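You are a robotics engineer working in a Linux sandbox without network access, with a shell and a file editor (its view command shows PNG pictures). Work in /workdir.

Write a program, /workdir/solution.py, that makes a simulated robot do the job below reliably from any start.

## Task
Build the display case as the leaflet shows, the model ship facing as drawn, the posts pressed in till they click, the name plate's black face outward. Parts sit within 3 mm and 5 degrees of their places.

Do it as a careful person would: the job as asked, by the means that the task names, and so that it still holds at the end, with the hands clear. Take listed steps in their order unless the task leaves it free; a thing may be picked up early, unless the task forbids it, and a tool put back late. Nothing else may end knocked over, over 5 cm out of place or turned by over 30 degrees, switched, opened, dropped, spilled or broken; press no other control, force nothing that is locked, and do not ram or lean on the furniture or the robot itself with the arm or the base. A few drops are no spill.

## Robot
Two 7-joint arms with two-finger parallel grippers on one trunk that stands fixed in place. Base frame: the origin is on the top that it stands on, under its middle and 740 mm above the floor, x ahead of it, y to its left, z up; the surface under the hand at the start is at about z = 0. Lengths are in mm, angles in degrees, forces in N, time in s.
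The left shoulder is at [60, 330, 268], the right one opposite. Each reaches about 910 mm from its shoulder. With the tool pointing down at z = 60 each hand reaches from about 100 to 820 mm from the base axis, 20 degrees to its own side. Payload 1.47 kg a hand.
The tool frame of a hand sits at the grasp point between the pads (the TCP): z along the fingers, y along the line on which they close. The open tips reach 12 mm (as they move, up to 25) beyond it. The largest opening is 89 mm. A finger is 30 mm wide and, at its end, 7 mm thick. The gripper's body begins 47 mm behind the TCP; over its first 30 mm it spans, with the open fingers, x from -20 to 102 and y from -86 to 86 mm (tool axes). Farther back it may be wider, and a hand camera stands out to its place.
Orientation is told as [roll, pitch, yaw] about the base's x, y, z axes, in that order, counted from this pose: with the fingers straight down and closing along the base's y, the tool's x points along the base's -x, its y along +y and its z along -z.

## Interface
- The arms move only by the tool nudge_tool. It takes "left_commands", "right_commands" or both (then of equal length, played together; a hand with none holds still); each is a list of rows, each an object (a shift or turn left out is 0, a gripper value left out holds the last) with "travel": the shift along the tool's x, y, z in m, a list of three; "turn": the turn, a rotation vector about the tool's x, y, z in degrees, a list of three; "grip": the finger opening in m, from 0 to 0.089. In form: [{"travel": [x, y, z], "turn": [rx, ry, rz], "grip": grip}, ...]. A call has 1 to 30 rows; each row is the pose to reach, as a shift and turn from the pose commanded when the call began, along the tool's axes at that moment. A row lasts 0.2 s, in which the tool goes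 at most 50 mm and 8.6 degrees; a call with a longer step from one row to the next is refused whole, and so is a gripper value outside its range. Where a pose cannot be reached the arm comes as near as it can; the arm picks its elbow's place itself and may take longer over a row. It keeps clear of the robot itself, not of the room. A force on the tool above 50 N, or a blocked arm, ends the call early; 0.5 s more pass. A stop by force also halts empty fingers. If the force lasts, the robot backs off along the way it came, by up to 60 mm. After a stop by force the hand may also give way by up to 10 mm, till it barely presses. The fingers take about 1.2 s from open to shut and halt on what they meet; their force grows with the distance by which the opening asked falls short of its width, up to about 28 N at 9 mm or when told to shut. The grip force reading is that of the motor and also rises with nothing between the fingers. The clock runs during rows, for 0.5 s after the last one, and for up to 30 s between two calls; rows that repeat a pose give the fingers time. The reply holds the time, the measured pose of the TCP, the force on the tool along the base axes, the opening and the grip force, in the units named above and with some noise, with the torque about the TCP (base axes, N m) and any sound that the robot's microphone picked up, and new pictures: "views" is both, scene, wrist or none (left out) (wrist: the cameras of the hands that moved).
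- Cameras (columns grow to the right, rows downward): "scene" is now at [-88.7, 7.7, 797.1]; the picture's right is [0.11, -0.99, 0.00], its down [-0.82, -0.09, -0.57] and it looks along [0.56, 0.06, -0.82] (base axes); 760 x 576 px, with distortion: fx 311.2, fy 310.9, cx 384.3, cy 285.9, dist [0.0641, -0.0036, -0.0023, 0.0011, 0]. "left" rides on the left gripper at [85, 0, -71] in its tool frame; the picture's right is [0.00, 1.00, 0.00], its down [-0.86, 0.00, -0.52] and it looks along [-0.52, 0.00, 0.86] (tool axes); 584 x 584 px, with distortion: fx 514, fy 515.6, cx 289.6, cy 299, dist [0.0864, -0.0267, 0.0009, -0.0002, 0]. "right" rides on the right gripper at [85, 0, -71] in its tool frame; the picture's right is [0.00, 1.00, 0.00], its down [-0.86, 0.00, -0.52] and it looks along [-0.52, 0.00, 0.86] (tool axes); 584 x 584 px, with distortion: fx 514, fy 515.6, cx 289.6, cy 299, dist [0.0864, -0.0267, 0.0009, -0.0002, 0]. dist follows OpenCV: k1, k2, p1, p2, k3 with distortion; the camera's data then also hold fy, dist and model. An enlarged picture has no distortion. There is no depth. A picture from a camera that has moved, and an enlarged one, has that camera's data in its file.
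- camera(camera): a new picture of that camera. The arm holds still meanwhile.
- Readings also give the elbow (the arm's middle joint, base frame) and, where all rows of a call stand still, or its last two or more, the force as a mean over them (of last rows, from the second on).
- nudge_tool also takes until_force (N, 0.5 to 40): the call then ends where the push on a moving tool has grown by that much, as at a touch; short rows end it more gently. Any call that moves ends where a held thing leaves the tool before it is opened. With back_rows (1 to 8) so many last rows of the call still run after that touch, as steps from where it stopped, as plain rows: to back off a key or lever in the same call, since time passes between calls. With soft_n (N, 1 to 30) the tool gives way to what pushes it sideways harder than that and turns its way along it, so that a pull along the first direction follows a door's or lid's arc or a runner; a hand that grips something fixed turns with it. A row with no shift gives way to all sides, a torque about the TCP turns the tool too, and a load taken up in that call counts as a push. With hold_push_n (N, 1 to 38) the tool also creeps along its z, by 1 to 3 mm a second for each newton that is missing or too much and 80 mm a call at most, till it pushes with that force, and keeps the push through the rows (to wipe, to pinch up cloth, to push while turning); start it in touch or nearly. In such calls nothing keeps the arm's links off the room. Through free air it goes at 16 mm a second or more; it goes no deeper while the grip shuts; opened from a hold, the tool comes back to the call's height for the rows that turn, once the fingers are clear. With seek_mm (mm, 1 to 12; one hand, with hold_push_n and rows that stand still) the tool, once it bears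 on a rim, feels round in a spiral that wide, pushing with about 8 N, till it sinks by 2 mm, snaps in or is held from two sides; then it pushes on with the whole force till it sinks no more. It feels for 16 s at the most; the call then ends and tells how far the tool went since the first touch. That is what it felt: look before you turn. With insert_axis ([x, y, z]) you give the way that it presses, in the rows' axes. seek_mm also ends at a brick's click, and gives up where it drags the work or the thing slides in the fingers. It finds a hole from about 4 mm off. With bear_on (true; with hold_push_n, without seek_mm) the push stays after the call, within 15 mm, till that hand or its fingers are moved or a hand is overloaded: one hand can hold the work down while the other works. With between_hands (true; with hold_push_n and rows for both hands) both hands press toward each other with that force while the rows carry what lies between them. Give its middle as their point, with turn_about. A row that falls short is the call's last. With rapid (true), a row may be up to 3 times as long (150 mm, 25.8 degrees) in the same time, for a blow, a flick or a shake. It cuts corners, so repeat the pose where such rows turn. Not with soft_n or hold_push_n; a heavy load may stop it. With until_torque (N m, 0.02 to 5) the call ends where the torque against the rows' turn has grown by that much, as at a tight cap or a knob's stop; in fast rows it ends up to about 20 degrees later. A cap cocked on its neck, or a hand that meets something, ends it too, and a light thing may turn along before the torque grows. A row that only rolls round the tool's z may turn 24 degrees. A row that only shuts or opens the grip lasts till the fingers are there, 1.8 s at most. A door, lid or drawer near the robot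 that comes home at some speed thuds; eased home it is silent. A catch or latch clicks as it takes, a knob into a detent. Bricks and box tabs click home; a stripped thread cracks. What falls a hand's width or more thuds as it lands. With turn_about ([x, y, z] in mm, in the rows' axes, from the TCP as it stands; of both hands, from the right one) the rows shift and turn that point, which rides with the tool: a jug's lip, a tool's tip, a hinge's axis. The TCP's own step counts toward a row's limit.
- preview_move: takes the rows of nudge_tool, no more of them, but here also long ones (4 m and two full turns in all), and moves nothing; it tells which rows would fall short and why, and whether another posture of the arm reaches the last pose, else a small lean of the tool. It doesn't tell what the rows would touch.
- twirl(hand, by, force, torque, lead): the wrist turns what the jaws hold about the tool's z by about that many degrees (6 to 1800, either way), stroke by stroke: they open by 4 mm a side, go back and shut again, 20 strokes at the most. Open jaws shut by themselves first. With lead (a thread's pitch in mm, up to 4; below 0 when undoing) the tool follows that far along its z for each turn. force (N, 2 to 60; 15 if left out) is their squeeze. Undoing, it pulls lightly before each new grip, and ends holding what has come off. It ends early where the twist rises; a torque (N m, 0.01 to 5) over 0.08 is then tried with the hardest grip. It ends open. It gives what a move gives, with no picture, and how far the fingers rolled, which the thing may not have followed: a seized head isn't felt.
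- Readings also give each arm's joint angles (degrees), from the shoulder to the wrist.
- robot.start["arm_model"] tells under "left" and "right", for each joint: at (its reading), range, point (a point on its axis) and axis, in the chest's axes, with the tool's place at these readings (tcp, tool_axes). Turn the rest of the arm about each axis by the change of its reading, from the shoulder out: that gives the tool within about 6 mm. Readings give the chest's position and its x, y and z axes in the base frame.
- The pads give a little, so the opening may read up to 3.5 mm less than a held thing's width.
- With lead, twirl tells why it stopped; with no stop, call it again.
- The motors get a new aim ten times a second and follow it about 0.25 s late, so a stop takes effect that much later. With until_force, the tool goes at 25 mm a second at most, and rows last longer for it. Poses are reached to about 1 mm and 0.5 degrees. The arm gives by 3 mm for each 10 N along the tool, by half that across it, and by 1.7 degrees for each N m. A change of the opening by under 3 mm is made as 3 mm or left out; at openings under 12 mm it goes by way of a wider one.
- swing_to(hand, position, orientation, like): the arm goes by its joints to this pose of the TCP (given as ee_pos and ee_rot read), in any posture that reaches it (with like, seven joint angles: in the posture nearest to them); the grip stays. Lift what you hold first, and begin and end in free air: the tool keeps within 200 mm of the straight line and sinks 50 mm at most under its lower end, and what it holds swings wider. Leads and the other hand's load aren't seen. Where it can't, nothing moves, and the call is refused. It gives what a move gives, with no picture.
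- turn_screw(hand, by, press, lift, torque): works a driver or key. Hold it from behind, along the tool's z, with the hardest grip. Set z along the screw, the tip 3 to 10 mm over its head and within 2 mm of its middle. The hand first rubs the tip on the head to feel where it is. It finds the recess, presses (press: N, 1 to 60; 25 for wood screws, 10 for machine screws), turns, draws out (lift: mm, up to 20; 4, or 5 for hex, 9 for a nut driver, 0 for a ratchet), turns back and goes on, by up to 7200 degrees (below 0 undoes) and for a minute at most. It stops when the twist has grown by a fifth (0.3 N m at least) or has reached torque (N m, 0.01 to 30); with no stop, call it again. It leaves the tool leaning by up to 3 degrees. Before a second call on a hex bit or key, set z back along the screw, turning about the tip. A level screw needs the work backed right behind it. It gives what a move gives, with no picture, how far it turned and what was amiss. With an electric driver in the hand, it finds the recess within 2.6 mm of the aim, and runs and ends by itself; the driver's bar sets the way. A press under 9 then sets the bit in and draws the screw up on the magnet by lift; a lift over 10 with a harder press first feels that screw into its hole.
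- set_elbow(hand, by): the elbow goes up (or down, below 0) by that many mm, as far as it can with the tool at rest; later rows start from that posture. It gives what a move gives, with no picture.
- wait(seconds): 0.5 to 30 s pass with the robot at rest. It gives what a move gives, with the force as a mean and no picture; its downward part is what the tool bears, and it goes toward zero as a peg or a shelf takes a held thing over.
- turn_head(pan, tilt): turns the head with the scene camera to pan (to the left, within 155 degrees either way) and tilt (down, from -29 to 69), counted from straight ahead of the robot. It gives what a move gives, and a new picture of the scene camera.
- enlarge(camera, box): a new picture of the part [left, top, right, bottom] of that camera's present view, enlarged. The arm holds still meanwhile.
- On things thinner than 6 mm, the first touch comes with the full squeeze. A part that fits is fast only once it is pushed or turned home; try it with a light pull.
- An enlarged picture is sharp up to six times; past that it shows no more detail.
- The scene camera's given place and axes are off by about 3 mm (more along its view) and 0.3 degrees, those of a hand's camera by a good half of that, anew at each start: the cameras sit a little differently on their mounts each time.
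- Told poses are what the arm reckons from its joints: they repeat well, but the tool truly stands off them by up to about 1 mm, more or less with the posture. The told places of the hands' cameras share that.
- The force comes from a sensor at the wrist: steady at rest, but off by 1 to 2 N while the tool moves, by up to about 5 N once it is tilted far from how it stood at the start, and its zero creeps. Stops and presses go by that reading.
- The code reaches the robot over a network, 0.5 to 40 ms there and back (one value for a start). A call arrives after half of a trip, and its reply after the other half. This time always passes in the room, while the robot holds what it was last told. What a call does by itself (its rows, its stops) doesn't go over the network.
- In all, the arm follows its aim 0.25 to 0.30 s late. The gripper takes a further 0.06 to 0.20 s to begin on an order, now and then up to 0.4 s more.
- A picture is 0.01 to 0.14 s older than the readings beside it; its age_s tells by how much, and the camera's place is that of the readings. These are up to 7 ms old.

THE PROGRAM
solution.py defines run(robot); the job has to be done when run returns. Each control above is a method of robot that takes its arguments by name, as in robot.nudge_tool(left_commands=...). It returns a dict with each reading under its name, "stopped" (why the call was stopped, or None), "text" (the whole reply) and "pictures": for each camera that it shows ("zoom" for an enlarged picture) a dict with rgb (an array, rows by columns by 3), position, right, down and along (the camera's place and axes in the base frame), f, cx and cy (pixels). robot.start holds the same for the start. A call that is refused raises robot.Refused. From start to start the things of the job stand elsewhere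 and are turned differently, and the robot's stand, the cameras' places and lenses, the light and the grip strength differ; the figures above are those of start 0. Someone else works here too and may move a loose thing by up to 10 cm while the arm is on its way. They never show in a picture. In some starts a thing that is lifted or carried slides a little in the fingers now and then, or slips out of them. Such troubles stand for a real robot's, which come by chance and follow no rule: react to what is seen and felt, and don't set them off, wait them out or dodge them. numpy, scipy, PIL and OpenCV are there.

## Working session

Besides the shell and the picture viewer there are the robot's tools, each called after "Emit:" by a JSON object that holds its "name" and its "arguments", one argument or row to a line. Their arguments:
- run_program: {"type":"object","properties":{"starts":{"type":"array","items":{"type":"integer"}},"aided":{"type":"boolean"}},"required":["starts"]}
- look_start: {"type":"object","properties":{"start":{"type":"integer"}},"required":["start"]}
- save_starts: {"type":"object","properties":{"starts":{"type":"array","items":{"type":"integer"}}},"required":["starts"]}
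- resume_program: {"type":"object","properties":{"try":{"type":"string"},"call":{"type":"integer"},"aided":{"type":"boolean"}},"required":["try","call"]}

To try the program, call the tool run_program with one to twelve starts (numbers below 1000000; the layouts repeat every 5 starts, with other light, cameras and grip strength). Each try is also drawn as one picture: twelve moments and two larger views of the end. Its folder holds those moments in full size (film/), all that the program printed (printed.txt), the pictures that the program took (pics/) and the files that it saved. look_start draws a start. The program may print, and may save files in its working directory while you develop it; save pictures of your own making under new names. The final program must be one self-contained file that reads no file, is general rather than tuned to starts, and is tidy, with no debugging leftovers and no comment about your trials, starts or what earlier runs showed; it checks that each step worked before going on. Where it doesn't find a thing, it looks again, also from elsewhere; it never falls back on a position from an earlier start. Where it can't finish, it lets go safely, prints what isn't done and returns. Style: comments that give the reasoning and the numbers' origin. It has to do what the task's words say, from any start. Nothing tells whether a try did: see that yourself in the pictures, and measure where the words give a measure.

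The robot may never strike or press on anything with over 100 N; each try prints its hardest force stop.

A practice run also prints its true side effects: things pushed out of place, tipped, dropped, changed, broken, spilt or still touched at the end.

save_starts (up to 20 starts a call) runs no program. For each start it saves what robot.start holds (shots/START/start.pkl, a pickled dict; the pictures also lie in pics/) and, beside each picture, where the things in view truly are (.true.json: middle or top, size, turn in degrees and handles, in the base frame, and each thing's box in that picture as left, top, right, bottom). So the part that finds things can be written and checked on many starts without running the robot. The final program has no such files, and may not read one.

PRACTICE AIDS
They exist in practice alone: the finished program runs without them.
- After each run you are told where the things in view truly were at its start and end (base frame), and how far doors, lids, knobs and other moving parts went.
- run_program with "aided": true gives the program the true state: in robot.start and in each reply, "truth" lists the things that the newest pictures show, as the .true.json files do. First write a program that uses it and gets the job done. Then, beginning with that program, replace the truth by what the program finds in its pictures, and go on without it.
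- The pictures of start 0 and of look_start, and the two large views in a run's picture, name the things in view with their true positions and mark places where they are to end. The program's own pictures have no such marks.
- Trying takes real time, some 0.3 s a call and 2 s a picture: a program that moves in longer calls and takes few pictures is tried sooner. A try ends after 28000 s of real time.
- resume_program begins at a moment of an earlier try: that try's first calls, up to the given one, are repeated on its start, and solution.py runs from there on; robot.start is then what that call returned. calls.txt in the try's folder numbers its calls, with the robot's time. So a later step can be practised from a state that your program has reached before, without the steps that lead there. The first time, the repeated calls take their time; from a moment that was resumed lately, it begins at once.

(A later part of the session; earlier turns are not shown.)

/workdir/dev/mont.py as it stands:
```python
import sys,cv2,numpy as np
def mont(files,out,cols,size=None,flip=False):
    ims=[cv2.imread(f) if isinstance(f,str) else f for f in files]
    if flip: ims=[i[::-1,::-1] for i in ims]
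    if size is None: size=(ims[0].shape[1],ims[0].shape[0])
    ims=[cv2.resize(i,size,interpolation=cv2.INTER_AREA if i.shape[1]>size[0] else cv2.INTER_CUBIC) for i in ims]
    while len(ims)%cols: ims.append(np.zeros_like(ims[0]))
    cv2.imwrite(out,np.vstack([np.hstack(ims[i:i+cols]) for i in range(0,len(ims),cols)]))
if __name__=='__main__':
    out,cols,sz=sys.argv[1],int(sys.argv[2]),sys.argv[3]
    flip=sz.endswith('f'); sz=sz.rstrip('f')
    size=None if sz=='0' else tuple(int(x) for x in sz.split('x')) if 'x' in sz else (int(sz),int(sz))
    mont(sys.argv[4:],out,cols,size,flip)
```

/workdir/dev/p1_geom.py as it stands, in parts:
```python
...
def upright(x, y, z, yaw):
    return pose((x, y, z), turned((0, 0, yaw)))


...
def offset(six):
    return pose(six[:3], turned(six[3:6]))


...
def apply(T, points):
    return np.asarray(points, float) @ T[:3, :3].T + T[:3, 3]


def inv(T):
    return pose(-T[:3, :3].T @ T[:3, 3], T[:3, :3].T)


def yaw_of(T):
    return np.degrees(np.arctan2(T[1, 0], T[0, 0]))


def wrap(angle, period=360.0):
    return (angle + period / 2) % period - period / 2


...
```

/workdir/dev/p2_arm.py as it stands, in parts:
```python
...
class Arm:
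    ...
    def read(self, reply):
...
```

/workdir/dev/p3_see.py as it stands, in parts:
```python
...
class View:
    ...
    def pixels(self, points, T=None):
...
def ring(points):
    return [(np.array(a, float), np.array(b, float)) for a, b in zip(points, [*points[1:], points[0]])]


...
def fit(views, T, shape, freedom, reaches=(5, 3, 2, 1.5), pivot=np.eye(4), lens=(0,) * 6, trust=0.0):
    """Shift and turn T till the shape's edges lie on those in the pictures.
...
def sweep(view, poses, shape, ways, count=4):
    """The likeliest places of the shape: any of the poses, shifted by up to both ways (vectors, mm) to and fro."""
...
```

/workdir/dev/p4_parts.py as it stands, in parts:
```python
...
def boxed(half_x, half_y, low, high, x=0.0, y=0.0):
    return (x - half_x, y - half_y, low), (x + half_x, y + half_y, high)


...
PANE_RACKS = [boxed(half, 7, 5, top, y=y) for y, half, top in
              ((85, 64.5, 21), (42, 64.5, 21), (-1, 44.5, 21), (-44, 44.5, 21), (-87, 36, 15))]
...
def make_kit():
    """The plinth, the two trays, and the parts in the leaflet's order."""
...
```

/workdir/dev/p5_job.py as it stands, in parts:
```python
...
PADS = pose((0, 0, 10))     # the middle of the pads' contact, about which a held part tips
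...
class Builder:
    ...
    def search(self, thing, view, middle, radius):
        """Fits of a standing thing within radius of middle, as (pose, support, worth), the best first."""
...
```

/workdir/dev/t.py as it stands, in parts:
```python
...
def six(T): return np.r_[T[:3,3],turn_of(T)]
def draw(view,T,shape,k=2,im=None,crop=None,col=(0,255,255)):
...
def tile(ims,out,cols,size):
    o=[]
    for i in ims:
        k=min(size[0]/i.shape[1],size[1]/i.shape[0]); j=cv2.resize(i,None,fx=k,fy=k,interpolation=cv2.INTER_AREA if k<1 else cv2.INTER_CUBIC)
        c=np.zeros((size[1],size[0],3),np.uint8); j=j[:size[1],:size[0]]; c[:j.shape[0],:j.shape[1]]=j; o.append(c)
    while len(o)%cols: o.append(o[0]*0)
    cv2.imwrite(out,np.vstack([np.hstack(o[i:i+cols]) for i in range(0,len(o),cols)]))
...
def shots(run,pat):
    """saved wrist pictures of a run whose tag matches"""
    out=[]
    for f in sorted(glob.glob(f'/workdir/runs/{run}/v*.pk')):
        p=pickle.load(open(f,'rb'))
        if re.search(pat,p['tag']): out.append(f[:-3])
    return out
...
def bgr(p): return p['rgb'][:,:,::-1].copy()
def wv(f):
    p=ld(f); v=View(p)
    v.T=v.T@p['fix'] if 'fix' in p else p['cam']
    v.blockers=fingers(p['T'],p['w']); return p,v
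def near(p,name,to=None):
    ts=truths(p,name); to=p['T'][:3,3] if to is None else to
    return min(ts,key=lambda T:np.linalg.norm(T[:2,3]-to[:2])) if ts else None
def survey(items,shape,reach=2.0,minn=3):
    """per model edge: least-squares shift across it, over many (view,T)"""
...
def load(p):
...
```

```bash
cd /workdir; ls runs/004_start0/ runs/004_start1 runs/003_start0 runs/004_start3; find runs/004* runs/003* -name 'leaf*' | head -50
```

```text
runs/003_start0:
calls.txt
film
film.png
leaf.pkl
leaf.png
leaf0.pkl
leaf0.png
leaf1.pkl
leaf1.png
leaf2.pkl
leaf2.png
leaf3.pkl
leaf3.png
pics
printed.txt
scene.pkl
scene.png
solution.py

runs/004_start0/:
calls.txt
film
film.png
pics
printed.txt
solution.py

runs/004_start1:
calls.txt
film
film.png
leaf.pkl
leaf.png
leaf1.pkl
leaf1.png
leaf10.pkl
leaf10.png
leaf2.pkl
leaf2.png
leaf3.pkl
leaf3.png
leaf4.pkl
leaf4.png
leaf5.pkl
leaf5.png
leaf6.pkl
leaf6.png
leaf7.pkl
leaf7.png
leaf8.pkl
leaf8.png
leaf9.pkl
leaf9.png
pics
printed.txt
solution.py

runs/004_start3:
calls.txt
film
film.png
pics
printed.txt
solution.py
runs/004_start1/leaf2.png
runs/004_start1/leaf7.png
runs/004_start1/leaf6.pkl
runs/004_start1/leaf.png
runs/004_start1/leaf1.png
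runs/004_start1/leaf2.pkl
runs/004_start1/leaf7.pkl
runs/004_start1/leaf1.pkl
runs/004_start1/leaf4.pkl
runs/004_start1/leaf6.png
runs/004_start1/leaf9.png
runs/004_start1/leaf5.pkl
runs/004_start1/leaf4.png
runs/004_start1/leaf10.pkl
runs/004_start1/leaf10.png
runs/004_start1/leaf3.png
runs/004_start1/leaf8.png
runs/004_start1/leaf5.png
runs/004_start1/leaf3.pkl
runs/004_start1/leaf9.pkl
runs/004_start1/leaf.pkl
runs/004_start1/leaf8.pkl
runs/004_start2/leaf2.png
runs/004_start2/leaf7.png
runs/004_start2/leaf6.pkl
runs/004_start2/leaf.png
runs/004_start2/leaf1.png
runs/004_start2/leaf2.pkl
runs/004_start2/leaf7.pkl
runs/004_start2/leaf1.pkl
runs/004_start2/leaf4.pkl
runs/004_start2/leaf6.png
runs/004_start2/leaf9.png
runs/004_start2/leaf5.pkl
runs/004_start2/leaf4.png
runs/004_start2/leaf10.pkl
runs/004_start2/leaf10.png
runs/004_start2/leaf3.png
runs/004_start2/leaf8.png
runs/004_start2/leaf5.png
runs/004_start2/leaf3.pkl
runs/004_start2/leaf9.pkl
runs/004_start2/leaf.pkl
runs/004_start2/leaf8.pkl
runs/004_start4/leaf2.png
runs/004_start4/leaf7.png
runs/004_start4/leaf6.pkl
runs/004_start4/leaf.png
runs/004_start4/leaf1.png
runs/004_start4/leaf2.pkl
```

```bash
cd /workdir; python3 dev/mont.py /tmp/m.png 2 584 runs/003_start0/leaf.png runs/004_start1/leaf.png runs/004_start2/leaf.png runs/004_start4/leaf.png; cat runs/004_start3/printed.txt | tail -5
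```

```text
           ~~~~~~~~~~~~^^
Refused: it found no way there; nothing moved
```

View /tmp/m.png

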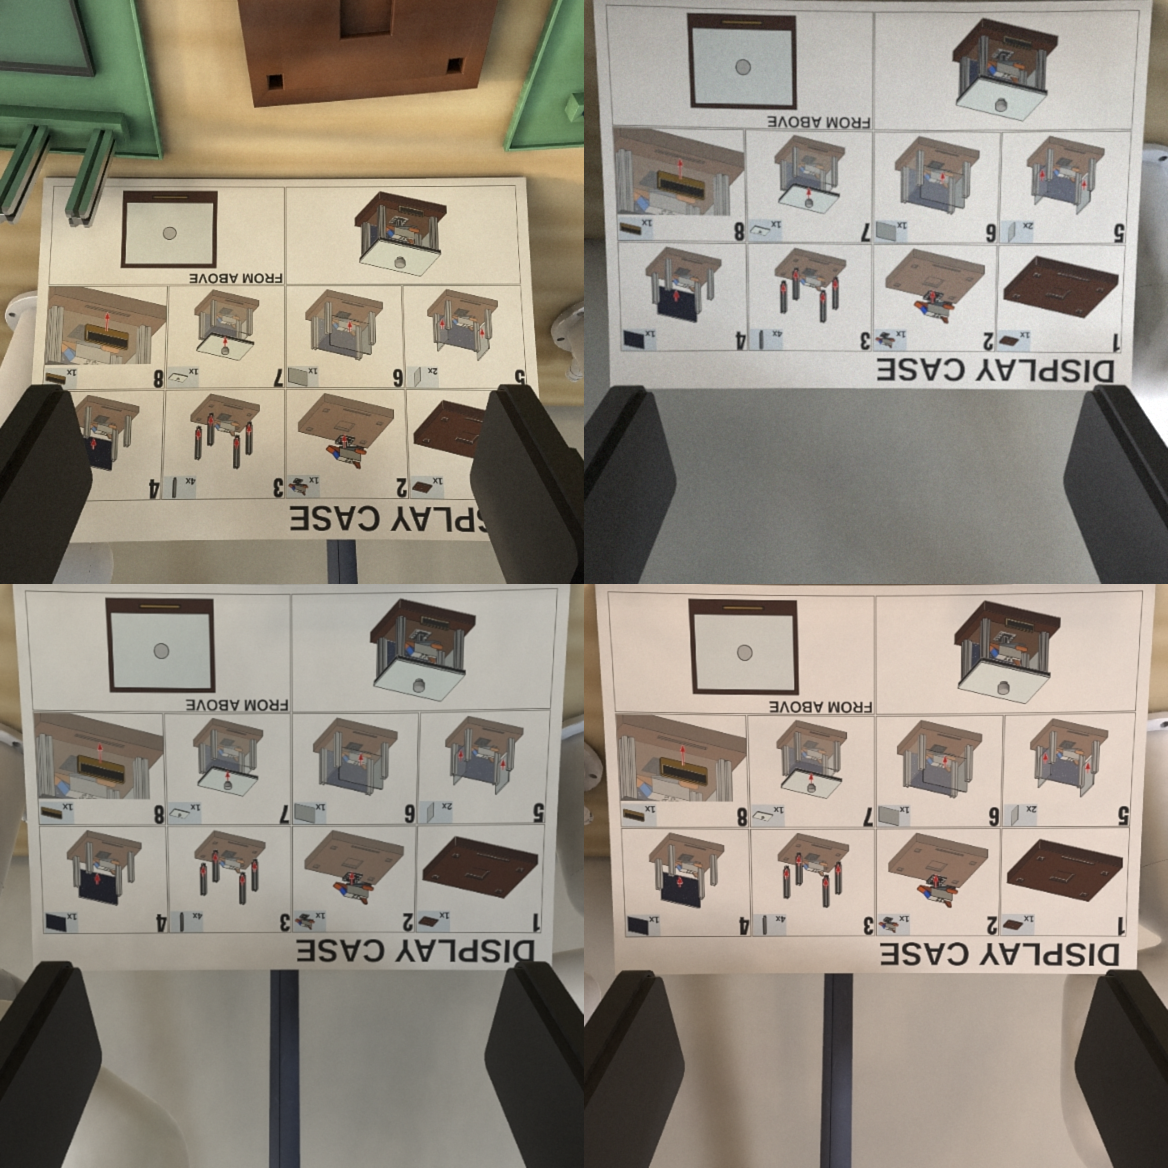

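```bash
cd /workdir; dev/lg runs/015_start19 '.' 200 | awk '/# pick lid/{f=1} f' | head -70
```

```text
# pick lid
314 l  n=1 [0.0,0.0,0.0] g=0.042 | p=[449.7,420.1,329.0] r=[0.0,0.0,-179.9] F=[0.8,0.2,-0.2] M=[-0.02,0.13,0.0] w=42.0 gf=0.1  
315 l  n=1 [0.0,0.0,0.4] | p=[449.7,420.0,329.0] r=[0.0,0.0,-179.9] F=[0.9,0.3,-0.3] M=[-0.04,0.14,0.0] w=42.0 gf=0.1  
316 swing l {'hand': 'left'} | p=[444.0,253.0,224.9] r=[0.1,-0.1,175.5] F=[1.0,0.2,-0.3] M=[-0.03,0.16,0.0] w=42.0 gf=0.1  
317 l  n=1 [0.3,0.7,-0.1] | p=[444.9,251.9,224.8] r=[0.1,-0.2,174.9] F=[0.9,0.2,-0.3] M=[-0.02,0.14,0.0] w=42.0 gf=0.0  
318 wait l {'seconds': 0.8} | p=[445.0,252.0,225.0] r=[0.1,-0.1,175.0] F=[1.1,0.3,-0.3] M=[-0.03,0.18,-0.01] w=42.0 gf=0.0  
319 camera {'camera': 'left'} 
#  settle lid [-2.5,0.2,-0.4,0.2] 0.78
320 l  n=5 [-32.2,-2.5,30.0] | p=[412.7,257.1,195.0] r=[0.1,-0.1,175.0] F=[1.0,0.3,-0.3] M=[-0.03,0.15,0.0] w=42.0 gf=0.0  
321 l  n=6 [-0.3,-0.4,107.3] | p=[412.5,257.8,87.4] r=[0.0,0.1,174.9] F=[0.8,0.2,-0.2] M=[-0.04,0.13,0.0] w=42.0 gf=0.1  
322 wait l {'seconds': 0.8} | p=[412.5,257.8,87.7] r=[0.0,0.2,174.9] F=[0.9,0.3,-0.3] M=[-0.04,0.15,0.0] w=42.0 gf=0.1  
323 camera {'camera': 'left'} 
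#  settle lid [0.6,-0.3,0.6,-0.1] 0.77
324 l  n=1 [-0.4,0.8,4.2] | p=[411.5,256.8,83.2] r=[0.0,0.1,174.9] F=[1.0,0.3,-0.2] M=[-0.03,0.15,-0.01] w=42.0 gf=0.0  
325 l {'until_force': 8} n=8 [0.2,-0.1,40.0] | p=[411.8,256.6,43.4] r=[0.0,0.2,174.9] F=[1.0,0.3,-0.3] M=[-0.03,0.15,0.0] w=42.0 gf=0.1  
326 l  n=1 [0.0,0.0,0.0] g=0.0 | p=[411.7,256.7,43.4] r=[0.0,0.2,174.9] F=[0.6,-0.1,0.4] M=[-0.17,0.04,-0.05] w=22.1 gf=28.0  
327 l  n=6 [0.0,0.0,-20.0] | p=[412.2,256.7,63.4] r=[0.0,0.2,174.9] F=[0.9,0.1,-1.6] M=[-0.01,0.14,-0.01] w=21.6 gf=27.7  
# carry lid
328 l  n=8 [-0.0,0.0,-161.7] | p=[411.8,256.8,225.6] r=[0.0,0.2,174.9] F=[0.9,0.2,-1.5] M=[-0.03,0.13,0.0] w=21.6 gf=28.0  
329 l  n=10 [30.5,259.3,0.2] | p=[420.4,-5.1,225.2] r=[-0.2,0.2,-176.6] F=[0.9,0.3,-1.3] M=[-0.04,0.15,0.0] w=21.6 gf=27.3  
330 l  n=1 [0.1,-0.2,-0.1] | p=[420.5,-4.4,225.1] r=[-0.2,0.2,-176.6] F=[1.0,0.3,-1.4] M=[-0.04,0.16,0.0] w=21.6 gf=27.9  
331 wait l {'seconds': 0.8} | p=[420.5,-4.5,225.1] r=[-0.2,0.2,-176.6] F=[1.1,0.3,-1.3] M=[-0.04,0.17,0.0] w=21.6 gf=28.0  
332 camera {'camera': 'left'} 
#  follow lid [2.0,0.1,1.0] [0.1,7.0,-0.5] 0.30 best 0.40
#  settle plinth [-0.0,-0.5,0.0,-0.2] 0.68
333 l  n=1 [-25.1,-0.1,30.0] | p=[395.6,-6.1,195.8] r=[0.1,-6.7,-177.0] F=[1.4,-0.3,-0.6] M=[0.05,0.19,-0.01] w=21.6 gf=27.5  
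334 l  n=1 [-0.1,-0.1,13.4] | p=[394.0,-6.2,181.8] r=[0.1,-6.8,-177.0] F=[1.1,0.0,-1.3] M=[0.02,0.17,-0.01] w=21.6 gf=27.9  
335 wait l {'seconds': 0.8} | p=[393.7,-5.8,181.3] r=[0.1,-6.9,-177.0] F=[1.2,0.1,-1.4] M=[0.0,0.18,-0.01] w=21.6 gf=28.2  
336 camera {'camera': 'left'} 
#  follow lid [-0.1,0.1,0.2] [0.0,-0.3,0.0] 0.38 best 0.41
#  fit still_there [-0.1,0.0,0.0,0.0,0.0,-0.0] 0.86
337 l {'until_force': 4} n=5 [-0.1,-0.1,24.8] | p=[391.5,-5.8,158.2] r=[0.1,-6.1,-177.0] F=[0.6,-0.1,1.9] M=[-0.01,0.03,0.01] w=21.6 gf=27.7  
# insert lid
338 l {'until_force': 5} n=4 [1.5,-0.1,15.1] | p=[390.7,-6.3,153.4] r=[0.2,-6.1,-177.0] F=[0.7,0.3,1.1] M=[0.04,0.16,0.0] w=21.6 gf=27.1 TOUCH 
339 l {'until_force': 8} n=3 [1.1,-0.0,11.1] | p=[390.8,-6.2,153.4] r=[0.2,-6.2,-177.0] F=[0.8,0.0,0.0] M=[-0.08,0.1,0.0] w=21.6 gf=28.2 TOUCH 
340 l {'until_force': 12} n=3 [1.1,-0.0,11.1] | p=[391.1,-6.4,153.4] r=[0.2,-6.1,-177.0] F=[0.6,0.4,0.7] M=[-0.11,0.12,0.0] w=21.6 gf=28.1 TOUCH 
#  short 7.1
341 wait l {'seconds': 0.8} | p=[391.2,-5.3,153.4] r=[0.2,-6.1,-177.0] F=[0.7,-0.1,0.0] M=[0.02,0.14,0.0] w=21.6 gf=28.0  
342 camera {'camera': 'left'} 
#  follow lid [2.9,0.3,-1.5] [-0.1,5.2,0.1] 0.23 best 0.34
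343 l {'hold_push_n': 10,'seek_mm': 4,'insert_axis': [0.11257279677810988,-0.002254235558172873,0.993640922993615]} n=4 [0.0,0.0,0.0] | p=[392.2,-5.8,152.9] r=[0.1,-6.2,-176.9] F=[2.0,0.9,6.7] M=[0.11
344 wait l {'seconds': 0.8} | p=[392.1,-5.8,152.9] r=[0.1,-6.2,-177.0] F=[1.9,0.9,6.7] M=[0.09,0.24,0.07] w=21.6 gf=27.5  
345 camera {'camera': 'left'} 
#  follow lid [-0.5,-0.1,-0.1] [0.1,-0.1,0.1] 0.30 best 0.34
#  MISHAP the lid stops 8 mm over its seat
# recover lid
346 l  n=5 [-1.4,0.0,-11.9] | p=[389.4,-5.6,161.4] r=[0.1,-6.3,-177.2] F=[0.7,-0.1,-1.4] M=[0.02,0.1,-0.01] w=21.6 gf=27.8  
347 l  n=1 [2.3,0.3,-3.8] | p=[392.6,-5.5,164.1] r=[0.1,-6.3,-177.2] F=[0.8,-0.1,-1.4] M=[0.03,0.13,-0.01] w=21.6 gf=27.6  
# carry lid
348 l  n=5 [0.0,0.0,-60.9] | p=[398.8,-5.1,224.9] r=[0.1,-6.3,-177.2] F=[0.8,0.0,-1.5] M=[0.0,0.12,-0.01] w=21.6 gf=27.8  
349 l  n=1 [21.7,0.3,-2.5] | p=[421.1,-5.0,225.6] r=[-0.1,0.1,-176.9] F=[0.9,0.2,-1.2] M=[-0.03,0.14,-0.01] w=21.6 gf=27.6  
350 l  n=1 [-0.0,-0.2,0.2] | p=[420.9,-4.2,225.1] r=[-0.1,0.0,-176.9] F=[0.8,0.0,-1.4] M=[0.01,0.14,0.0] w=21.6 gf=28.0  
351 wait l {'seconds': 0.8} | p=[420.8,-4.3,225.1] r=[-0.1,0.0,-176.9] F=[0.7,0.0,-1.5] M=[0.01,0.12,0.0] w=21.6 gf=28.2  
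352 camera {'camera': 'left'} 
#  follow lid [0.1,0.1,-0.2] [-0.1,-0.0,0.0] 0.33 best 0.34
#  settle plinth [0.1,-0.1,0.0,-0.0] 0.65
353 l  n=5 [-21.4,-0.4,30.0] | p=[399.5,-5.2,194.3] r=[0.0,-11.7,-177.0] F=[0.9,-0.4,-1.1] M=[0.07,0.14,-0.02] w=21.6 gf=28.0  
354 l  n=1 [-0.0,-0.0,15.0] | p=[396.9,-5.5,179.7] r=[-0.1,-11.5,-177.0] F=[1.1,-0.1,-1.6] M=[0.05,0.14,0.0] w=21.6 gf=28.0  
355 wait l {'seconds': 0.8} | p=[396.8,-5.0,179.7] r=[-0.1,-11.4,-177.0] F=[0.8,-0.1,-1.3] M=[0.03,0.12,-0.01] w=21.6 gf=27.4  
356 camera {'camera': 'left'} 
#  follow lid [0.0,0.0,0.0] [0.0,0.0,0.0] 0.29 best 0.33
#  fit still_there [0.0,0.0,0.0,0.0,0.0,0.0] 1.00
357 l {'until_force': 4} n=5 [-0.1,-0.1,24.9] | p=[392.1,-6.0,156.7] r=[0.2,-11.1,-177.0] F=[1.9,-0.5,1.0] M=[-0.12,0.03,0.02] w=21.6 gf=27.8  
# insert lid
358 l {'until_force': 5} n=3 [3.0,0.0,14.7] | p=[391.7,-5.5,153.2] r=[0.0,-11.4,-176.9] F=[0.9,-0.3,-0.8] M=[0.03,0.15,-0.03] w=21.6 gf=28.0 TOUCH 
359 l {'until_force': 8} n=3 [2.5,0.0,12.3] | p=[392.1,-5.4,153.0] r=[0.0,-11.2,-176.9] F=[1.2,0.0,0.2] M=[-0.02,0.06,-0.01] w=21.6 gf=27.7 TOUCH 
360 l {'until_force': 12} n=3 [2.5,0.0,12.1] | p=[392.1,-5.8,153.0] r=[0.0,-11.2,-176.9] F=[1.2,-0.2,0.1] M=[0.02,0.06,0.0] w=21.6 gf=27.6 TOUCH 
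#  short 8.3
361 wait l {'seconds': 0.8} | p=[391.2,-5.0,152.8] r=[0.0,-11.2,-176.9] F=[1.1,-0.2,-0.1] M=[-0.04,0.11,-0.02] w=21.6 gf=27.2  
362 camera {'camera': 'left'} 
```

```bash
cd /workdir; for r in runs/015_*; do echo $r; grep -E 'follow lid' $r/log.txt | cut -c11- | tr '\n' ';'; echo; done
```

```text
runs/015_start12
lid [-0.1, 0.6, -0.3] [-0.0, 0.2, 0.2] 0.71 best 0.71;lid [-0.0, 0.1, 0.0] [0.1, 0.0, 0.1] 0.67 best 0.67;
runs/015_start13

runs/015_start16
lid [0.1, 0.2, -0.2] [-0.1, 0.0, -0.0] 0.75 best 0.75;lid [-0.0, 0.0, 0.0] [0.0, 0.0, -0.0] 0.68 best 0.68;
runs/015_start17
lid [-0.1, -0.1, 0.1] [-0.1, -0.0, -0.0] 0.77 best 0.77;lid [-0.0, -0.0, 0.0] [-0.0, -0.0, 0.0] 0.77 best 0.77;
runs/015_start18
lid [0.0, 0.1, -0.5] [0.1, -0.0, 0.0] 0.73 best 0.73;lid [-0.0, 0.0, 0.0] [0.0, -0.1, 0.0] 0.74 best 0.74;
runs/015_start19
lid [2.0, 0.1, 1.0] [0.1, 7.0, -0.5] 0.30 best 0.40;lid [-0.1, 0.1, 0.2] [0.0, -0.3, 0.0] 0.38 best 0.41;lid [2.9, 0.3, -1.5] [-0.1, 5.2, 0.1] 0.23 best 0.34;lid [-0.5, -0.1, -0.1] [0.1, -0.1, 0.1] 0.30 best 0.34;lid [0.1, 0.1, -0.2] [-0.1, -0.0, 0.0] 0.33 best 0.34;lid [0.0, 0.0, 0.0] [0.0, 0.0, 0.0] 0.29 best 0.33;lid [0.0, 0.0, 0.0] [0.0, 0.0, 0.0] 0.21 best 0.31;lid [-7.6, -0.1, 6.2] [-0.0, -0.6, -0.1] 0.17 best 0.34;lid [0.0, 0.0, 0.0] [0.0, 0.0, 0.0] 0.29 best 0.30;lid [-0.1, 0.1, 0.2] [-0.2, 0.2, -0.0] 0.30 best 0.33;lid [-0.4, -0.1, 0.2] [0.1, -0.4, 0.4] 0.32 best 0.34;lid [-1.4, -0.1, 0.1] [0.0, -2.8, -0.3] 0.26 best 0.35;
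runs/015_start20
lid [-0.1, 0.1, -0.3] [0.1, -0.1, 0.0] 0.77 best 0.77;lid [-0.0, 0.0, -0.0] [0.0, 0.1, 0.0] 0.77 best 0.77;lid [0.0, 0.0, -0.0] [0.0, -0.0, -0.0] 0.76 best 0.76;lid [-0.0, -0.0, 0.0] [-0.0, -0.0, -0.0] 0.74 best 0.74;
runs/015_start21
lid [0.2, -0.0, -0.4] [0.1, 0.1, 0.1] 0.81 best 0.81;lid [0.0, 0.0, 0.0] [0.0, -0.0, 0.0] 0.71 best 0.71;
runs/015_start22
lid [0.5, 0.0, -0.4] [-0.0, 0.2, -0.3] 0.70 best 0.70;lid [-0.0, -0.0, 0.0] [-0.0, -0.0, -0.0] 0.60 best 0.60;
runs/015_start23
lid [0.0, 0.1, -0.1] [0.1, -0.1, -0.3] 0.75 best 0.75;lid [0.0, 0.0, -0.0] [0.0, 0.0, 0.0] 0.71 best 0.71;
```

```bash
cd /workdir; cat > /tmp/l1.py <<'EOF'
exec(open('/workdir/dev/t.py').read())
B=Builder.__new__(Builder); B.plinth,B.post_tray,B.pane_tray,B.parts=make_kit()
lid=B.parts[-2]
fs=shots('015_start19','lid')
for f in fs[2:8]:
    p,v=wv(f); hand=p['T']
    t=near(p,'case lid'); 
    local=inv(lid.grasps[0])
    for g in lid.grasps:
        if abs(wrap(yaw_of(hand@inv(g))-yaw_of(t),180))<30: local=inv(g)
    T0=hand@local
    t0=time.time()
    poses=[hand@PADS@offset((0,0,9,0,tip,0))@offset((0,0,0,0,0,spin))@inv(PADS)@local for tip in np.arange(-9,9.1,1.5) for spin in np.arange(-12,12.1,1.5)]
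    rough=sweep(v,poses,lid.shape,(2*hand[:3,0],17*hand[:3,2]),count=6)
    out=[]
    for R in rough:
        T,s,_=fit([v],R,lid.shape,(0.7,0.5,2,0.3,2,2),(3,2,1.5,1.5),inv(R)@hand@PADS); out.append((s,six(inv(hand)@T@inv(local))))
    print(f[-4:],p['tag'],'%.1fs'%(time.time()-t0),[x for x in p['truth'] if x['name']=='case lid'][0]['tilt'],'true spin %.1f'%wrap(yaw_of(t)-yaw_of(T0),180))
    for s,x in out[:3]: print('   %.2f'%s,x)
EOF
python3 /tmp/l1.py
```

```text
v332 carry lid 5.7s 0 true spin 7.7
   0.81 [ 0.15  0.26  1.02  0.06  0.04 -7.22]
   0.77 [ 0.19  0.26  0.99  0.06  0.03 -7.2 ]
   0.34 [-1.57  0.22  1.8  -0.    2.87 -3.14]
v336 carry lid 6.6s 7 true spin 7.0
   0.65 [ 0.09  0.24  0.97  0.06  0.11 -7.22]
   0.58 [ 0.29  0.24  0.99  0.04 -0.04 -7.06]
   0.39 [-0.02  0.09 -0.61 -0.08  7.16 -2.78]
v342 insert lid 6.4s 0 true spin 8.0
   0.69 [-1.76  0.21  0.89 -0.29  6.31 -8.35]
   0.36 [-2.32  0.12  0.17 -0.4   9.08 -5.69]
   0.41 [-3.39  0.16  1.26 -0.1   9.4  -4.78]
v345 insert lid 6.6s 0 true spin 9.0
   0.70 [-1.85  0.26  0.41 -0.33  6.46 -9.34]
   0.69 [-1.84  0.26  0.38 -0.33  6.49 -9.34]
   0.49 [-0.13  0.16  0.41 -0.31  5.48 -9.2 ]
v352 carry lid 6.2s 6 true spin 8.9
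   0.72 [-1.84  0.21  0.33 -0.38  6.54 -9.39]
   0.72 [-1.83  0.2   0.3  -0.38  6.57 -9.39]
   0.49 [-0.13  0.15  0.51 -0.34  5.42 -9.31]
v356 carry lid 6.5s 5 true spin 9.0
   0.73 [-1.85  0.25  0.43 -0.38  6.41 -9.37]
   0.73 [-1.85  0.24  0.38 -0.37  6.48 -9.38]
   0.49 [-0.12  0.13  0.33 -0.38  5.55 -9.32]
```

```bash
cd /workdir; cat > /tmp/p1.py <<'EOF'
exec(open('/workdir/dev/t.py').read())
ims=[]
for r in (12,17,21,22):
    fs=shots('015_start%d'%r,'(pick|carry) name')
    for f in fs[1:4]:
        p,v=wv(f); T=p['world']['name plate13']
        uv=v.pixels(apply(T,[(-32,0,0),(32,0,0),(-32,0,26),(32,0,26)]))
        lo=np.maximum(uv.min(0)-20,0).astype(int); hi=(uv.max(0)+25).astype(int)
        ims.append(bgr(p)[lo[1]:hi[1],lo[0]:hi[0]])
tile(ims,'/tmp/m.png',3,(480,240))
EOF
python3 /tmp/p1.py
```

```text
(no output)
```

View /tmp/m.png

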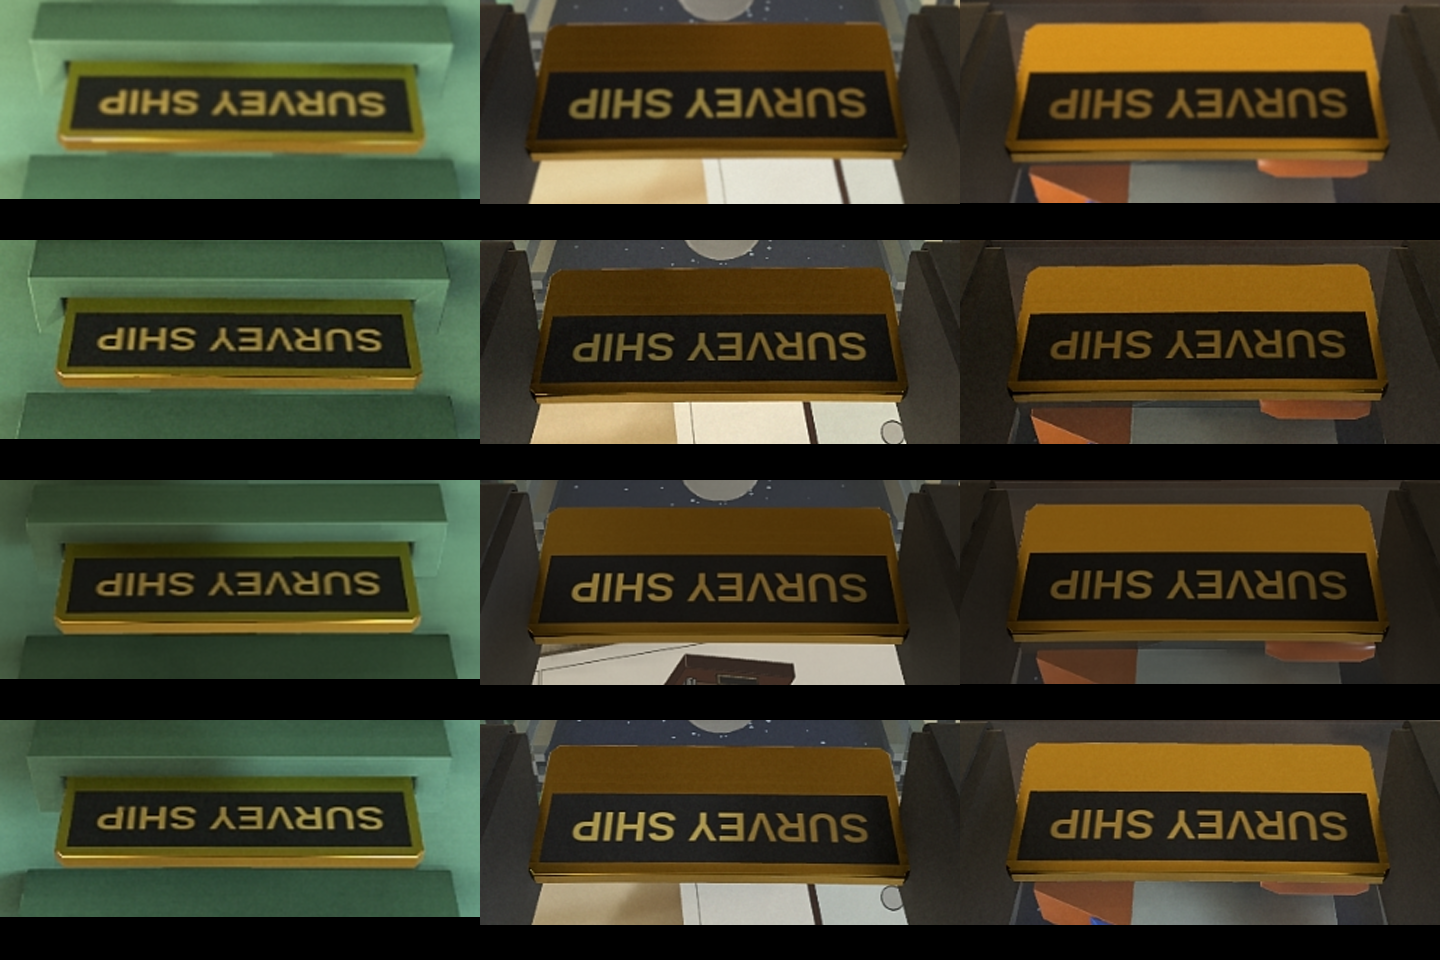

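```bash
cd /workdir; cat > /tmp/p2.py <<'EOF'
exec(open('/workdir/dev/t.py').read())
B=Builder.__new__(Builder); B.plinth,B.post_tray,B.pane_tray,B.parts=make_kit()
pl=B.parts[-1]
def rect(hx,z0,z1,y): return ring([(-hx,y,z0),(hx,y,z0),(hx,y,z1),(-hx,y,z1)])
def sh(eye):
    return rect(28,10,22,-1.5)+[(np.array((-28,y,z)),np.array((28,y,z))) for y,z in ((-1.5,0),(1.5,24),(-1.5,24))]+[(np.array((x,-1.5,2)),np.array((x,-1.5,22))) for x in (-30,30)],[]
rack=[];hand=[];seat=[]
for r in (12,16,17,18,20,21,22,23):
    fs=shots('015_start%d'%r,'pick name')
    p,v=wv(fs[-1]); T=p['world']['name plate13']; v.blockers+=[(p['world']['pane tray2'],*PANE_RACKS[-1])]; rack.append((v,T))
    fs=shots('015_start%d'%r,'carry name')
    p,v=wv(fs[0]); hand.append((v,p['world']['name plate13']))
    print(r,six(inv(p['T'])@p['world']['name plate13']@pl.grasps[0]))
    fs=shots('015_start%d'%r,'inspect name')
    for f in fs[:1]:
        p,v=wv(f); v.blockers+=[(p['world']['plinth0'],*boxed(80,67,0,22))];seat.append((v,p['world']['name plate13']))
for n,l in (('rack',rack),('hand',hand),('seat',seat)):
    print(n); survey(l,sh,reach=4)
EOF
python3 /tmp/p2.py; for r in 12 17 21 22; do dev/lg runs/015_start$r '#' | awk '/# pick name/{f=1} f' | tr '\n' ';'; echo; done
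```

```text
12 [-0.18 -0.   -0.32 -0.   -0.1  -0.  ]
16 [ 0.12  0.    0.33  0.   -0.    0.  ]
17 [-0.32 -0.   -0.26 -0.   -0.   -0.  ]
18 [ 0.43  0.    0.46 -0.    0.2   0.  ]
20 [ 0.13 -0.    0.48 -0.   -0.   -0.  ]
21 [ 0.54  0.   -0.36  0.    0.    0.  ]
22 [-0.27 -0.   -0.02 -0.    0.1   0.  ]
23 [ 0.36  0.    0.01  0.    0.   -0.  ]
rack
-30 -1.5 2 | -30 -1.5 22  n 8 d [-0.2 -0.1 -0. ] r 0.7 s 0.217
-28 -1.5 10 | 28 -1.5 10  n 8 d [ 0. -0. -0.] r 0.9 s 0.259
-28 -1.5 22 | -28 -1.5 10  n 8 d [-0.4 -0.1  0. ] r 0.7 s 0.314
-28 -1.5 24 | 28 -1.5 24  n 8 d [ 0.  -0.  -0.1] r 0.6 s 0.225
-28 1.5 24 | 28 1.5 24  n 8 d [0. 0. 0.] r 0.9 s 0.151
28 -1.5 10 | 28 -1.5 22  n 8 d [-0.1 -0.  -0. ] r 0.4 s 0.249
28 -1.5 22 | -28 -1.5 22  n 8 d [-0.  0.  0.] r 0.6 s 0.313
30 -1.5 2 | 30 -1.5 22  n 8 d [-0.3  0.   0. ] r 0.3 s 0.180
hand
-30 -1.5 2 | -30 -1.5 22  n 8 d [ 0.1 -0.1 -0. ] r 0.3 s 0.217
-28 -1.5 0 | 28 -1.5 0  n 8 d [0.  0.3 0.3] r 0.4 s 0.181
-28 -1.5 10 | 28 -1.5 10  n 8 d [-0.   0.1  0.1] r 0.6 s 0.239
-28 -1.5 22 | -28 -1.5 10  n 8 d [-0.2 -0.2  0. ] r 0.3 s 0.280
-28 -1.5 24 | 28 -1.5 24  n 8 d [-0.   0.1  0.3] r 0.9 s 0.274
-28 1.5 24 | 28 1.5 24  n 8 d [-0.   0.   0.2] r 0.7 s 0.316
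28 -1.5 10 | 28 -1.5 22  n 8 d [-0.  -0.1 -0. ] r 0.5 s 0.245
28 -1.5 22 | -28 -1.5 22  n 8 d [0.  0.1 0.2] r 0.8 s 0.310
30 -1.5 2 | 30 -1.5 22  n 8 d [-0.4  0.  -0. ] r 0.6 s 0.173
seat
-28 -1.5 10 | 28 -1.5 10  n 7 d [0.  0.4 0.1] r 0.5 s 0.229
-28 -1.5 24 | 28 -1.5 24  n 7 d [-0.  -0.5 -0.1] r 0.3 s 0.254
-28 1.5 24 | 28 1.5 24  n 7 d [-0.  -0.2 -0. ] r 0.3 s 0.172
28 -1.5 22 | -28 -1.5 22  n 7 d [ 0.  -0.2 -0. ] r 0.3 s 0.257
# pick name plate;#  settle pane tray [1.6,1.2,-0.6,-0.2] 0.89;#  settle name plate [-0.7,0.6,0.1,-0.0] 0.79;# carry name plate;#  follow name plate [-0.3,-0.2,0.3] [0.1,-0.7,-0.1] 0.80 best 0.80;#  settle plinth [0.2,1.2,0.0,-0.2] 0.91;#  follow name plate [0.5,-0.0,-0.2] [0.0,1.4,-0.0] 0.50 best 0.50;#  fit still_there [0.1,-0.1,0.2,0.0,0.0,0.0] 0.74;# insert name plate;#  short 0.1;# inspect name plate;#  settle plinth [-0.3,0.0,0.0,-0.0] 0.91;#  settle name plate [0.3,0.0,-0.0,0.1] 0.71;#  fit inspect [0.0,0.1,-0.1,0.7,-0.0,0.2] 0.71;#  cpu 79;
# pick name plate;#  settle pane tray [0.2,0.3,-0.1,-0.2] 0.92;#  settle name plate [-0.4,-0.1,-0.1,-1.0] 0.78;# carry name plate;#  follow name plate [-1.3,0.2,0.7] [0.1,-1.2,-0.1] 0.80 best 0.80;#  settle plinth [-0.4,0.5,0.0,-0.2] 0.91;#  follow name plate [0.2,-0.0,-0.1] [0.0,0.7,-0.0] 0.61 best 0.61;#  fit still_there [0.1,-0.0,-0.4,0.0,0.0,0.0] 0.97;# insert name plate;#  short 4.8;#  follow name plate [-1.4,-0.1,-0.5] [0.0,-1.0,-0.0] 0.48 best 0.69;#  follow name plate [-0.7,-0.1,-0.3] [0.1,-3.9,-0.1] 0.55 best 0.56;# inspect name plate;#  MISHAP stopped in row 7 (right hand): the arm was blocked (upper arm on something outside); the commanded pose is now the measured one;# recover name plate;# inspect name plate;#  settle plinth [-0.1,0.0,0.0,-0.0] 0.91;#  settle name plate [-0.1,0.0,-0.0,0.4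] 0.72;#  fit inspect [-0.0,0.0,0.0,0.3,0.0,0.1] 0.71;#  cpu 64;
# pick name plate;#  settle pane tray [0.4,-0.2,-0.6,0.0] 0.95;#  settle name plate [-0.0,0.9,0.1,-0.0] 0.79;# carry name plate;#  follow name plate [-0.7,0.1,0.1] [-0.0,-0.3,0.0] 0.88 best 0.88;#  settle plinth [0.0,-0.2,0.0,0.0] 0.91;#  follow name plate [0.0,-0.0,0.1] [0.0,0.8,-0.0] 0.77 best 0.77;#  fit still_there [-0.4,-0.1,-0.0,0.0,0.0,-0.0] 1.00;# insert name plate;#  short 6.5;#  follow name plate [-0.5,-0.0,-0.2] [0.1,-1.0,-0.1] 0.71 best 0.71;#  follow name plate [-0.6,-0.0,0.1] [0.0,-1.9,-0.0] 0.59 best 0.59;# inspect name plate;#  settle plinth [9.0,0.5,0.0,0.4] 0.92;#  settle name plate [-0.6,-0.1,-0.0,0.1] 0.72;#  fit inspect [-0.0,0.2,-0.0,0.6,0.0,0.0] 0.71;#  cpu 71;
# pick name plate;#  settle pane tray [0.6,0.1,0.2,0.3] 0.93;#  settle name plate [-0.2,-0.1,-0.2,0.4] 0.79;# carry name plate;#  follow name plate [-1.0,0.1,0.4] [-0.1,-0.8,0.1] 0.80 best 0.80;#  settle plinth [0.2,-0.1,0.0,0.3] 0.91;#  follow name plate [0.1,0.0,0.1] [-0.1,0.9,0.1] 0.63 best 0.63;#  fit still_there [0.2,0.0,0.0,0.0,0.0,0.0] 0.88;# insert name plate;#  short 7.5;#  follow name plate [-0.1,-0.0,0.0] [-0.0,0.0,0.1] 0.77 best 0.77;#  follow name plate [0.0,0.0,0.8] [-0.1,0.1,0.0] 0.49 best 0.51;# inspect name plate;#  settle plinth [2.4,15.9,0.0,1.8] 0.91;#  settle plinth [-0.1,-0.2,0.0,0.0] 0.92;#  settle name plate [-0.2,-0.1,-0.0,0.0] 0.32;#  fit inspect [-0.1,0.2,-0.0,0.7,0.0,-0.0] 0.31;#  cpu 73;
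```

```bash
cd /workdir; cat > /tmp/ins.py <<'EOF'
import re,glob,sys
for kind in ('ship','post','backdrop','narrow','wide','lid','name'):
    out=[]
    for d in sorted(sum((glob.glob('/workdir/runs/'+a+'*') for a in sys.argv[1:]),[])):
        tag='';cur=[]
        try: L=open(d+'/log.txt').read().split('\n')
        except: continue
        for l in L:
            if l.startswith('# ') and not l.startswith('#  '): tag=l[2:]; cur=[]
            if tag.startswith('insert') and kind in tag:
                if 'until_force' in l: cur.append(float(re.search(r'p=\[[^]]*, ([-\d.]+)\]',l).group(1)))
                if l.startswith('#  short'):
                    s=float(l.split()[2]); out.append('>'.join('%.1f'%(s+z-cur[-1]) for z in cur)); cur=[]
    print(kind,len(out),' '.join(out))
EOF
python3 /tmp/ins.py 014 015
```

```text
ship 15 0.7 4.7>4.4>4.3 -0.1 -0.7 0.3 4.8>5.0>4.7 3.0>3.1>3.0 0.2 0.1 0.3 4.2>0.9 0.0 1.6 0.0 0.5
post 60 1.5 1.7 1.7 1.8 0.3 11.1>1.8 2.6 11.5>2.3 9.0>8.9>-0.2 2.6 3.7 1.5 1.4 0.0 1.5 1.8 -0.7 1.2 -0.8 1.6 2.4 2.2 2.6 11.1>2.7 2.5 11.6>3.2 12.3>3.5 0.8 1.8 1.9 1.9 2.0 2.2 2.0 1.7 2.3 2.3 3.0 2.0 3.1 3.3 3.3 3.3 2.3 3.1 1.6 10.4>1.8 2.0 1.9 1.9 2.1 2.3 1.3 3.0 3.6 3.0 2.5 12.3>3.7 3.5 2.3
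backdrop 15 -0.1 0.1 0.3 3.8>3.8>3.8 0.3 0.6 3.1>3.1>3.1 0.3 -0.1 0.6 0.0 0.1 0.6 0.0 0.0
narrow 30 0.0 0.2 -0.2 0.1 12.4>12.4>12.4 0.2 0.2 -0.2 0.2 -0.3 0.1 6.6>6.5>6.5 0.0 0.2 0.1 0.5 0.1 -0.2 21.0>21.0>21.0 0.4 0.3 -0.1 0.0 0.3 5.4>5.4>5.4 0.5 0.4 0.2 -0.1 0.3
wide 14 7.4>7.4>7.3 0.1 0.2 0.1 0.3 8.0>8.0>7.8 0.3 -0.3 6.2>6.2>6.2 0.4 0.4 0.7 -0.3 0.3
lid 15 0.3 0.6 0.3 0.1 0.8 0.2 0.1 0.5 7.1>7.1>7.1 8.5>8.3>8.3 3.5>3.2>3.4 0.2 0.0 0.3 0.5
name 11 6.8>-0.4 7.3>5.3>3.2 5.2>-0.1 0.1 7.7>7.7>7.6 6.3>6.3>4.8 8.1>8.1>7.8 0.6 6.9>6.6>6.5 7.6>7.5>7.5 4.9>0.1
```

```bash
cd /workdir; cat > /tmp/q1.py <<'EOF'
exec(open('/workdir/dev/t.py').read())
items=[]
for r in (12,16,17,18,19,20,21,22,23):
    fs=sorted(glob.glob(f'/workdir/runs/015_start{r}/v*.pk')); last=''
    for f in fs:
        p=pickle.load(open(f,'rb'))
        if p['tag']=='carry post' and last=='pick post':
            p,v=wv(f[:-3]); T=min((p['world']['post%d'%i] for i in range(4,8)),key=lambda T:np.linalg.norm(T[:2,3]-p['T'][:2,3]))
            t=min((x for x in p['truth'] if x['name']=='corner post'),key=lambda x:np.linalg.norm(np.array(x['centre'])-T[:3,3]))
            if abs(t['foot_top_z'][0]-T[2,3])<1.6: items.append((v,T,f))
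        last=p['tag']
pickle.dump([f for v,T,f in items],open('/tmp/postfs.pk','wb'))
print(len(items))
def canon(v,T):
    # turn so that the eye is on +x
    return max((T@upright(0,0,0,a) for a in (0,90,180,270)),key=lambda U:apply(inv(U),v.eye)[0])
its=[(v,canon(v,T)) for v,T,f in items]
survey(its,post_shape,reach=3.5)
ims=[]
for v,T in (its[0],its[9]):
    im=draw(v,T,post_shape,k=4); c=v.pixels(apply(T,[(0,0,104),(0,0,0)]))*4
    ims.append(im[int(c[0,1]-330):int(c[0,1]+250),int(c[0,0]-290):int(c[0,0]+290)]); ims.append(cv2.resize(im[int(c[1,1]-80):int(c[1,1]+210),int(c[1,0]-145):int(c[1,0]+145)],None,fx=2,fy=2))
tile(ims,'/tmp/m.png',4,(400,400))
EOF
python3 /tmp/q1.py
```

```text
34
-7 -7 12 | 7 -7 12  n 34 d [-0.  -0.4  0.1] r 0.4 s 0.192
-5.8 -5.8 104 | -5.8 -3 104  n 34 d [-0.  -0.   0.3] r 0.8 s 0.145
-5.8 5.8 104 | -5.8 3 104  n 34 d [-0.1  0.   0.3] r 0.8 s 0.110
-4.8 -4.8 0.4 | 4.8 -4.8 0.4  n 15 d [-0.  -0.3  0. ] r 0.4 s 0.327
-3 -3 104 | 3 -3 104  n 34 d [ 0.  -0.1 -0.5] r 0.6 s 0.204
-3 3 104 | -3 -3 104  n 34 d [0.4 0.  0.5] r 1.0 s 0.151
-2 -7 101 | -7 -7 101  n 34 d [ 0.  -0.   0.6] r 1.2 s 0.184
-2 7 101 | -7 7 101  n 34 d [ 0.  -0.   0.3] r 0.4 s 0.191
2 -7 101 | 7 -7 101  n 34 d [ 0.   0.  -0.7] r 0.4 s 0.177
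2 7 101 | 7 7 101  n 34 d [ 0.  -0.  -0.4] r 1.1 s 0.223
3 -5.8 104 | 5.8 -5.8 104  n 34 d [-0.  -0.4 -0.1] r 0.9 s 0.335
3 -3 104 | 3 3 104  n 34 d [-0.2 -0.   0.2] r 0.6 s 0.159
3 3 104 | -3 3 104  n 34 d [ 0.  -0.1  0.3] r 0.6 s 0.214
3 5.8 104 | 5.8 5.8 104  n 34 d [ 0.   0.1 -0.3] r 0.6 s 0.399
4.8 -4.8 0.4 | 4.8 4.8 0.4  n 34 d [-0.  0. -0.] r 0.4 s 0.417
4.8 4.8 0.4 | -4.8 4.8 0.4  n 8 d [0.  0.3 0.1] r 0.3 s 0.258
5.8 -5.8 104 | 5.8 -3 104  n 34 d [ 0.2 -0.   0.3] r 0.7 s 0.134
5.8 5.8 104 | 5.8 3 104  n 34 d [0.2 0.  0.3] r 0.7 s 0.145
7 -7 12 | 7 -7 101  n 34 d [ 0.1 -0.1 -0. ] r 0.4 s 0.212
7 -7 12 | 7 7 12  n 34 d [ 0.2  0.  -0.2] r 0.4 s 0.207
7 -7 101 | 7 -2 101  n 34 d [ 0.2 -0.   0.4] r 0.6 s 0.038
7 7 12 | -7 7 12  n 34 d [-0.   0.3 -0.1] r 0.4 s 0.168
7 7 12 | 7 7 101  n 34 d [-0.2 -0.   0. ] r 0.2 s 0.207
7 7 101 | 7 2 101  n 34 d [0.2 0.  0.4] r 0.7 s 0.039
```

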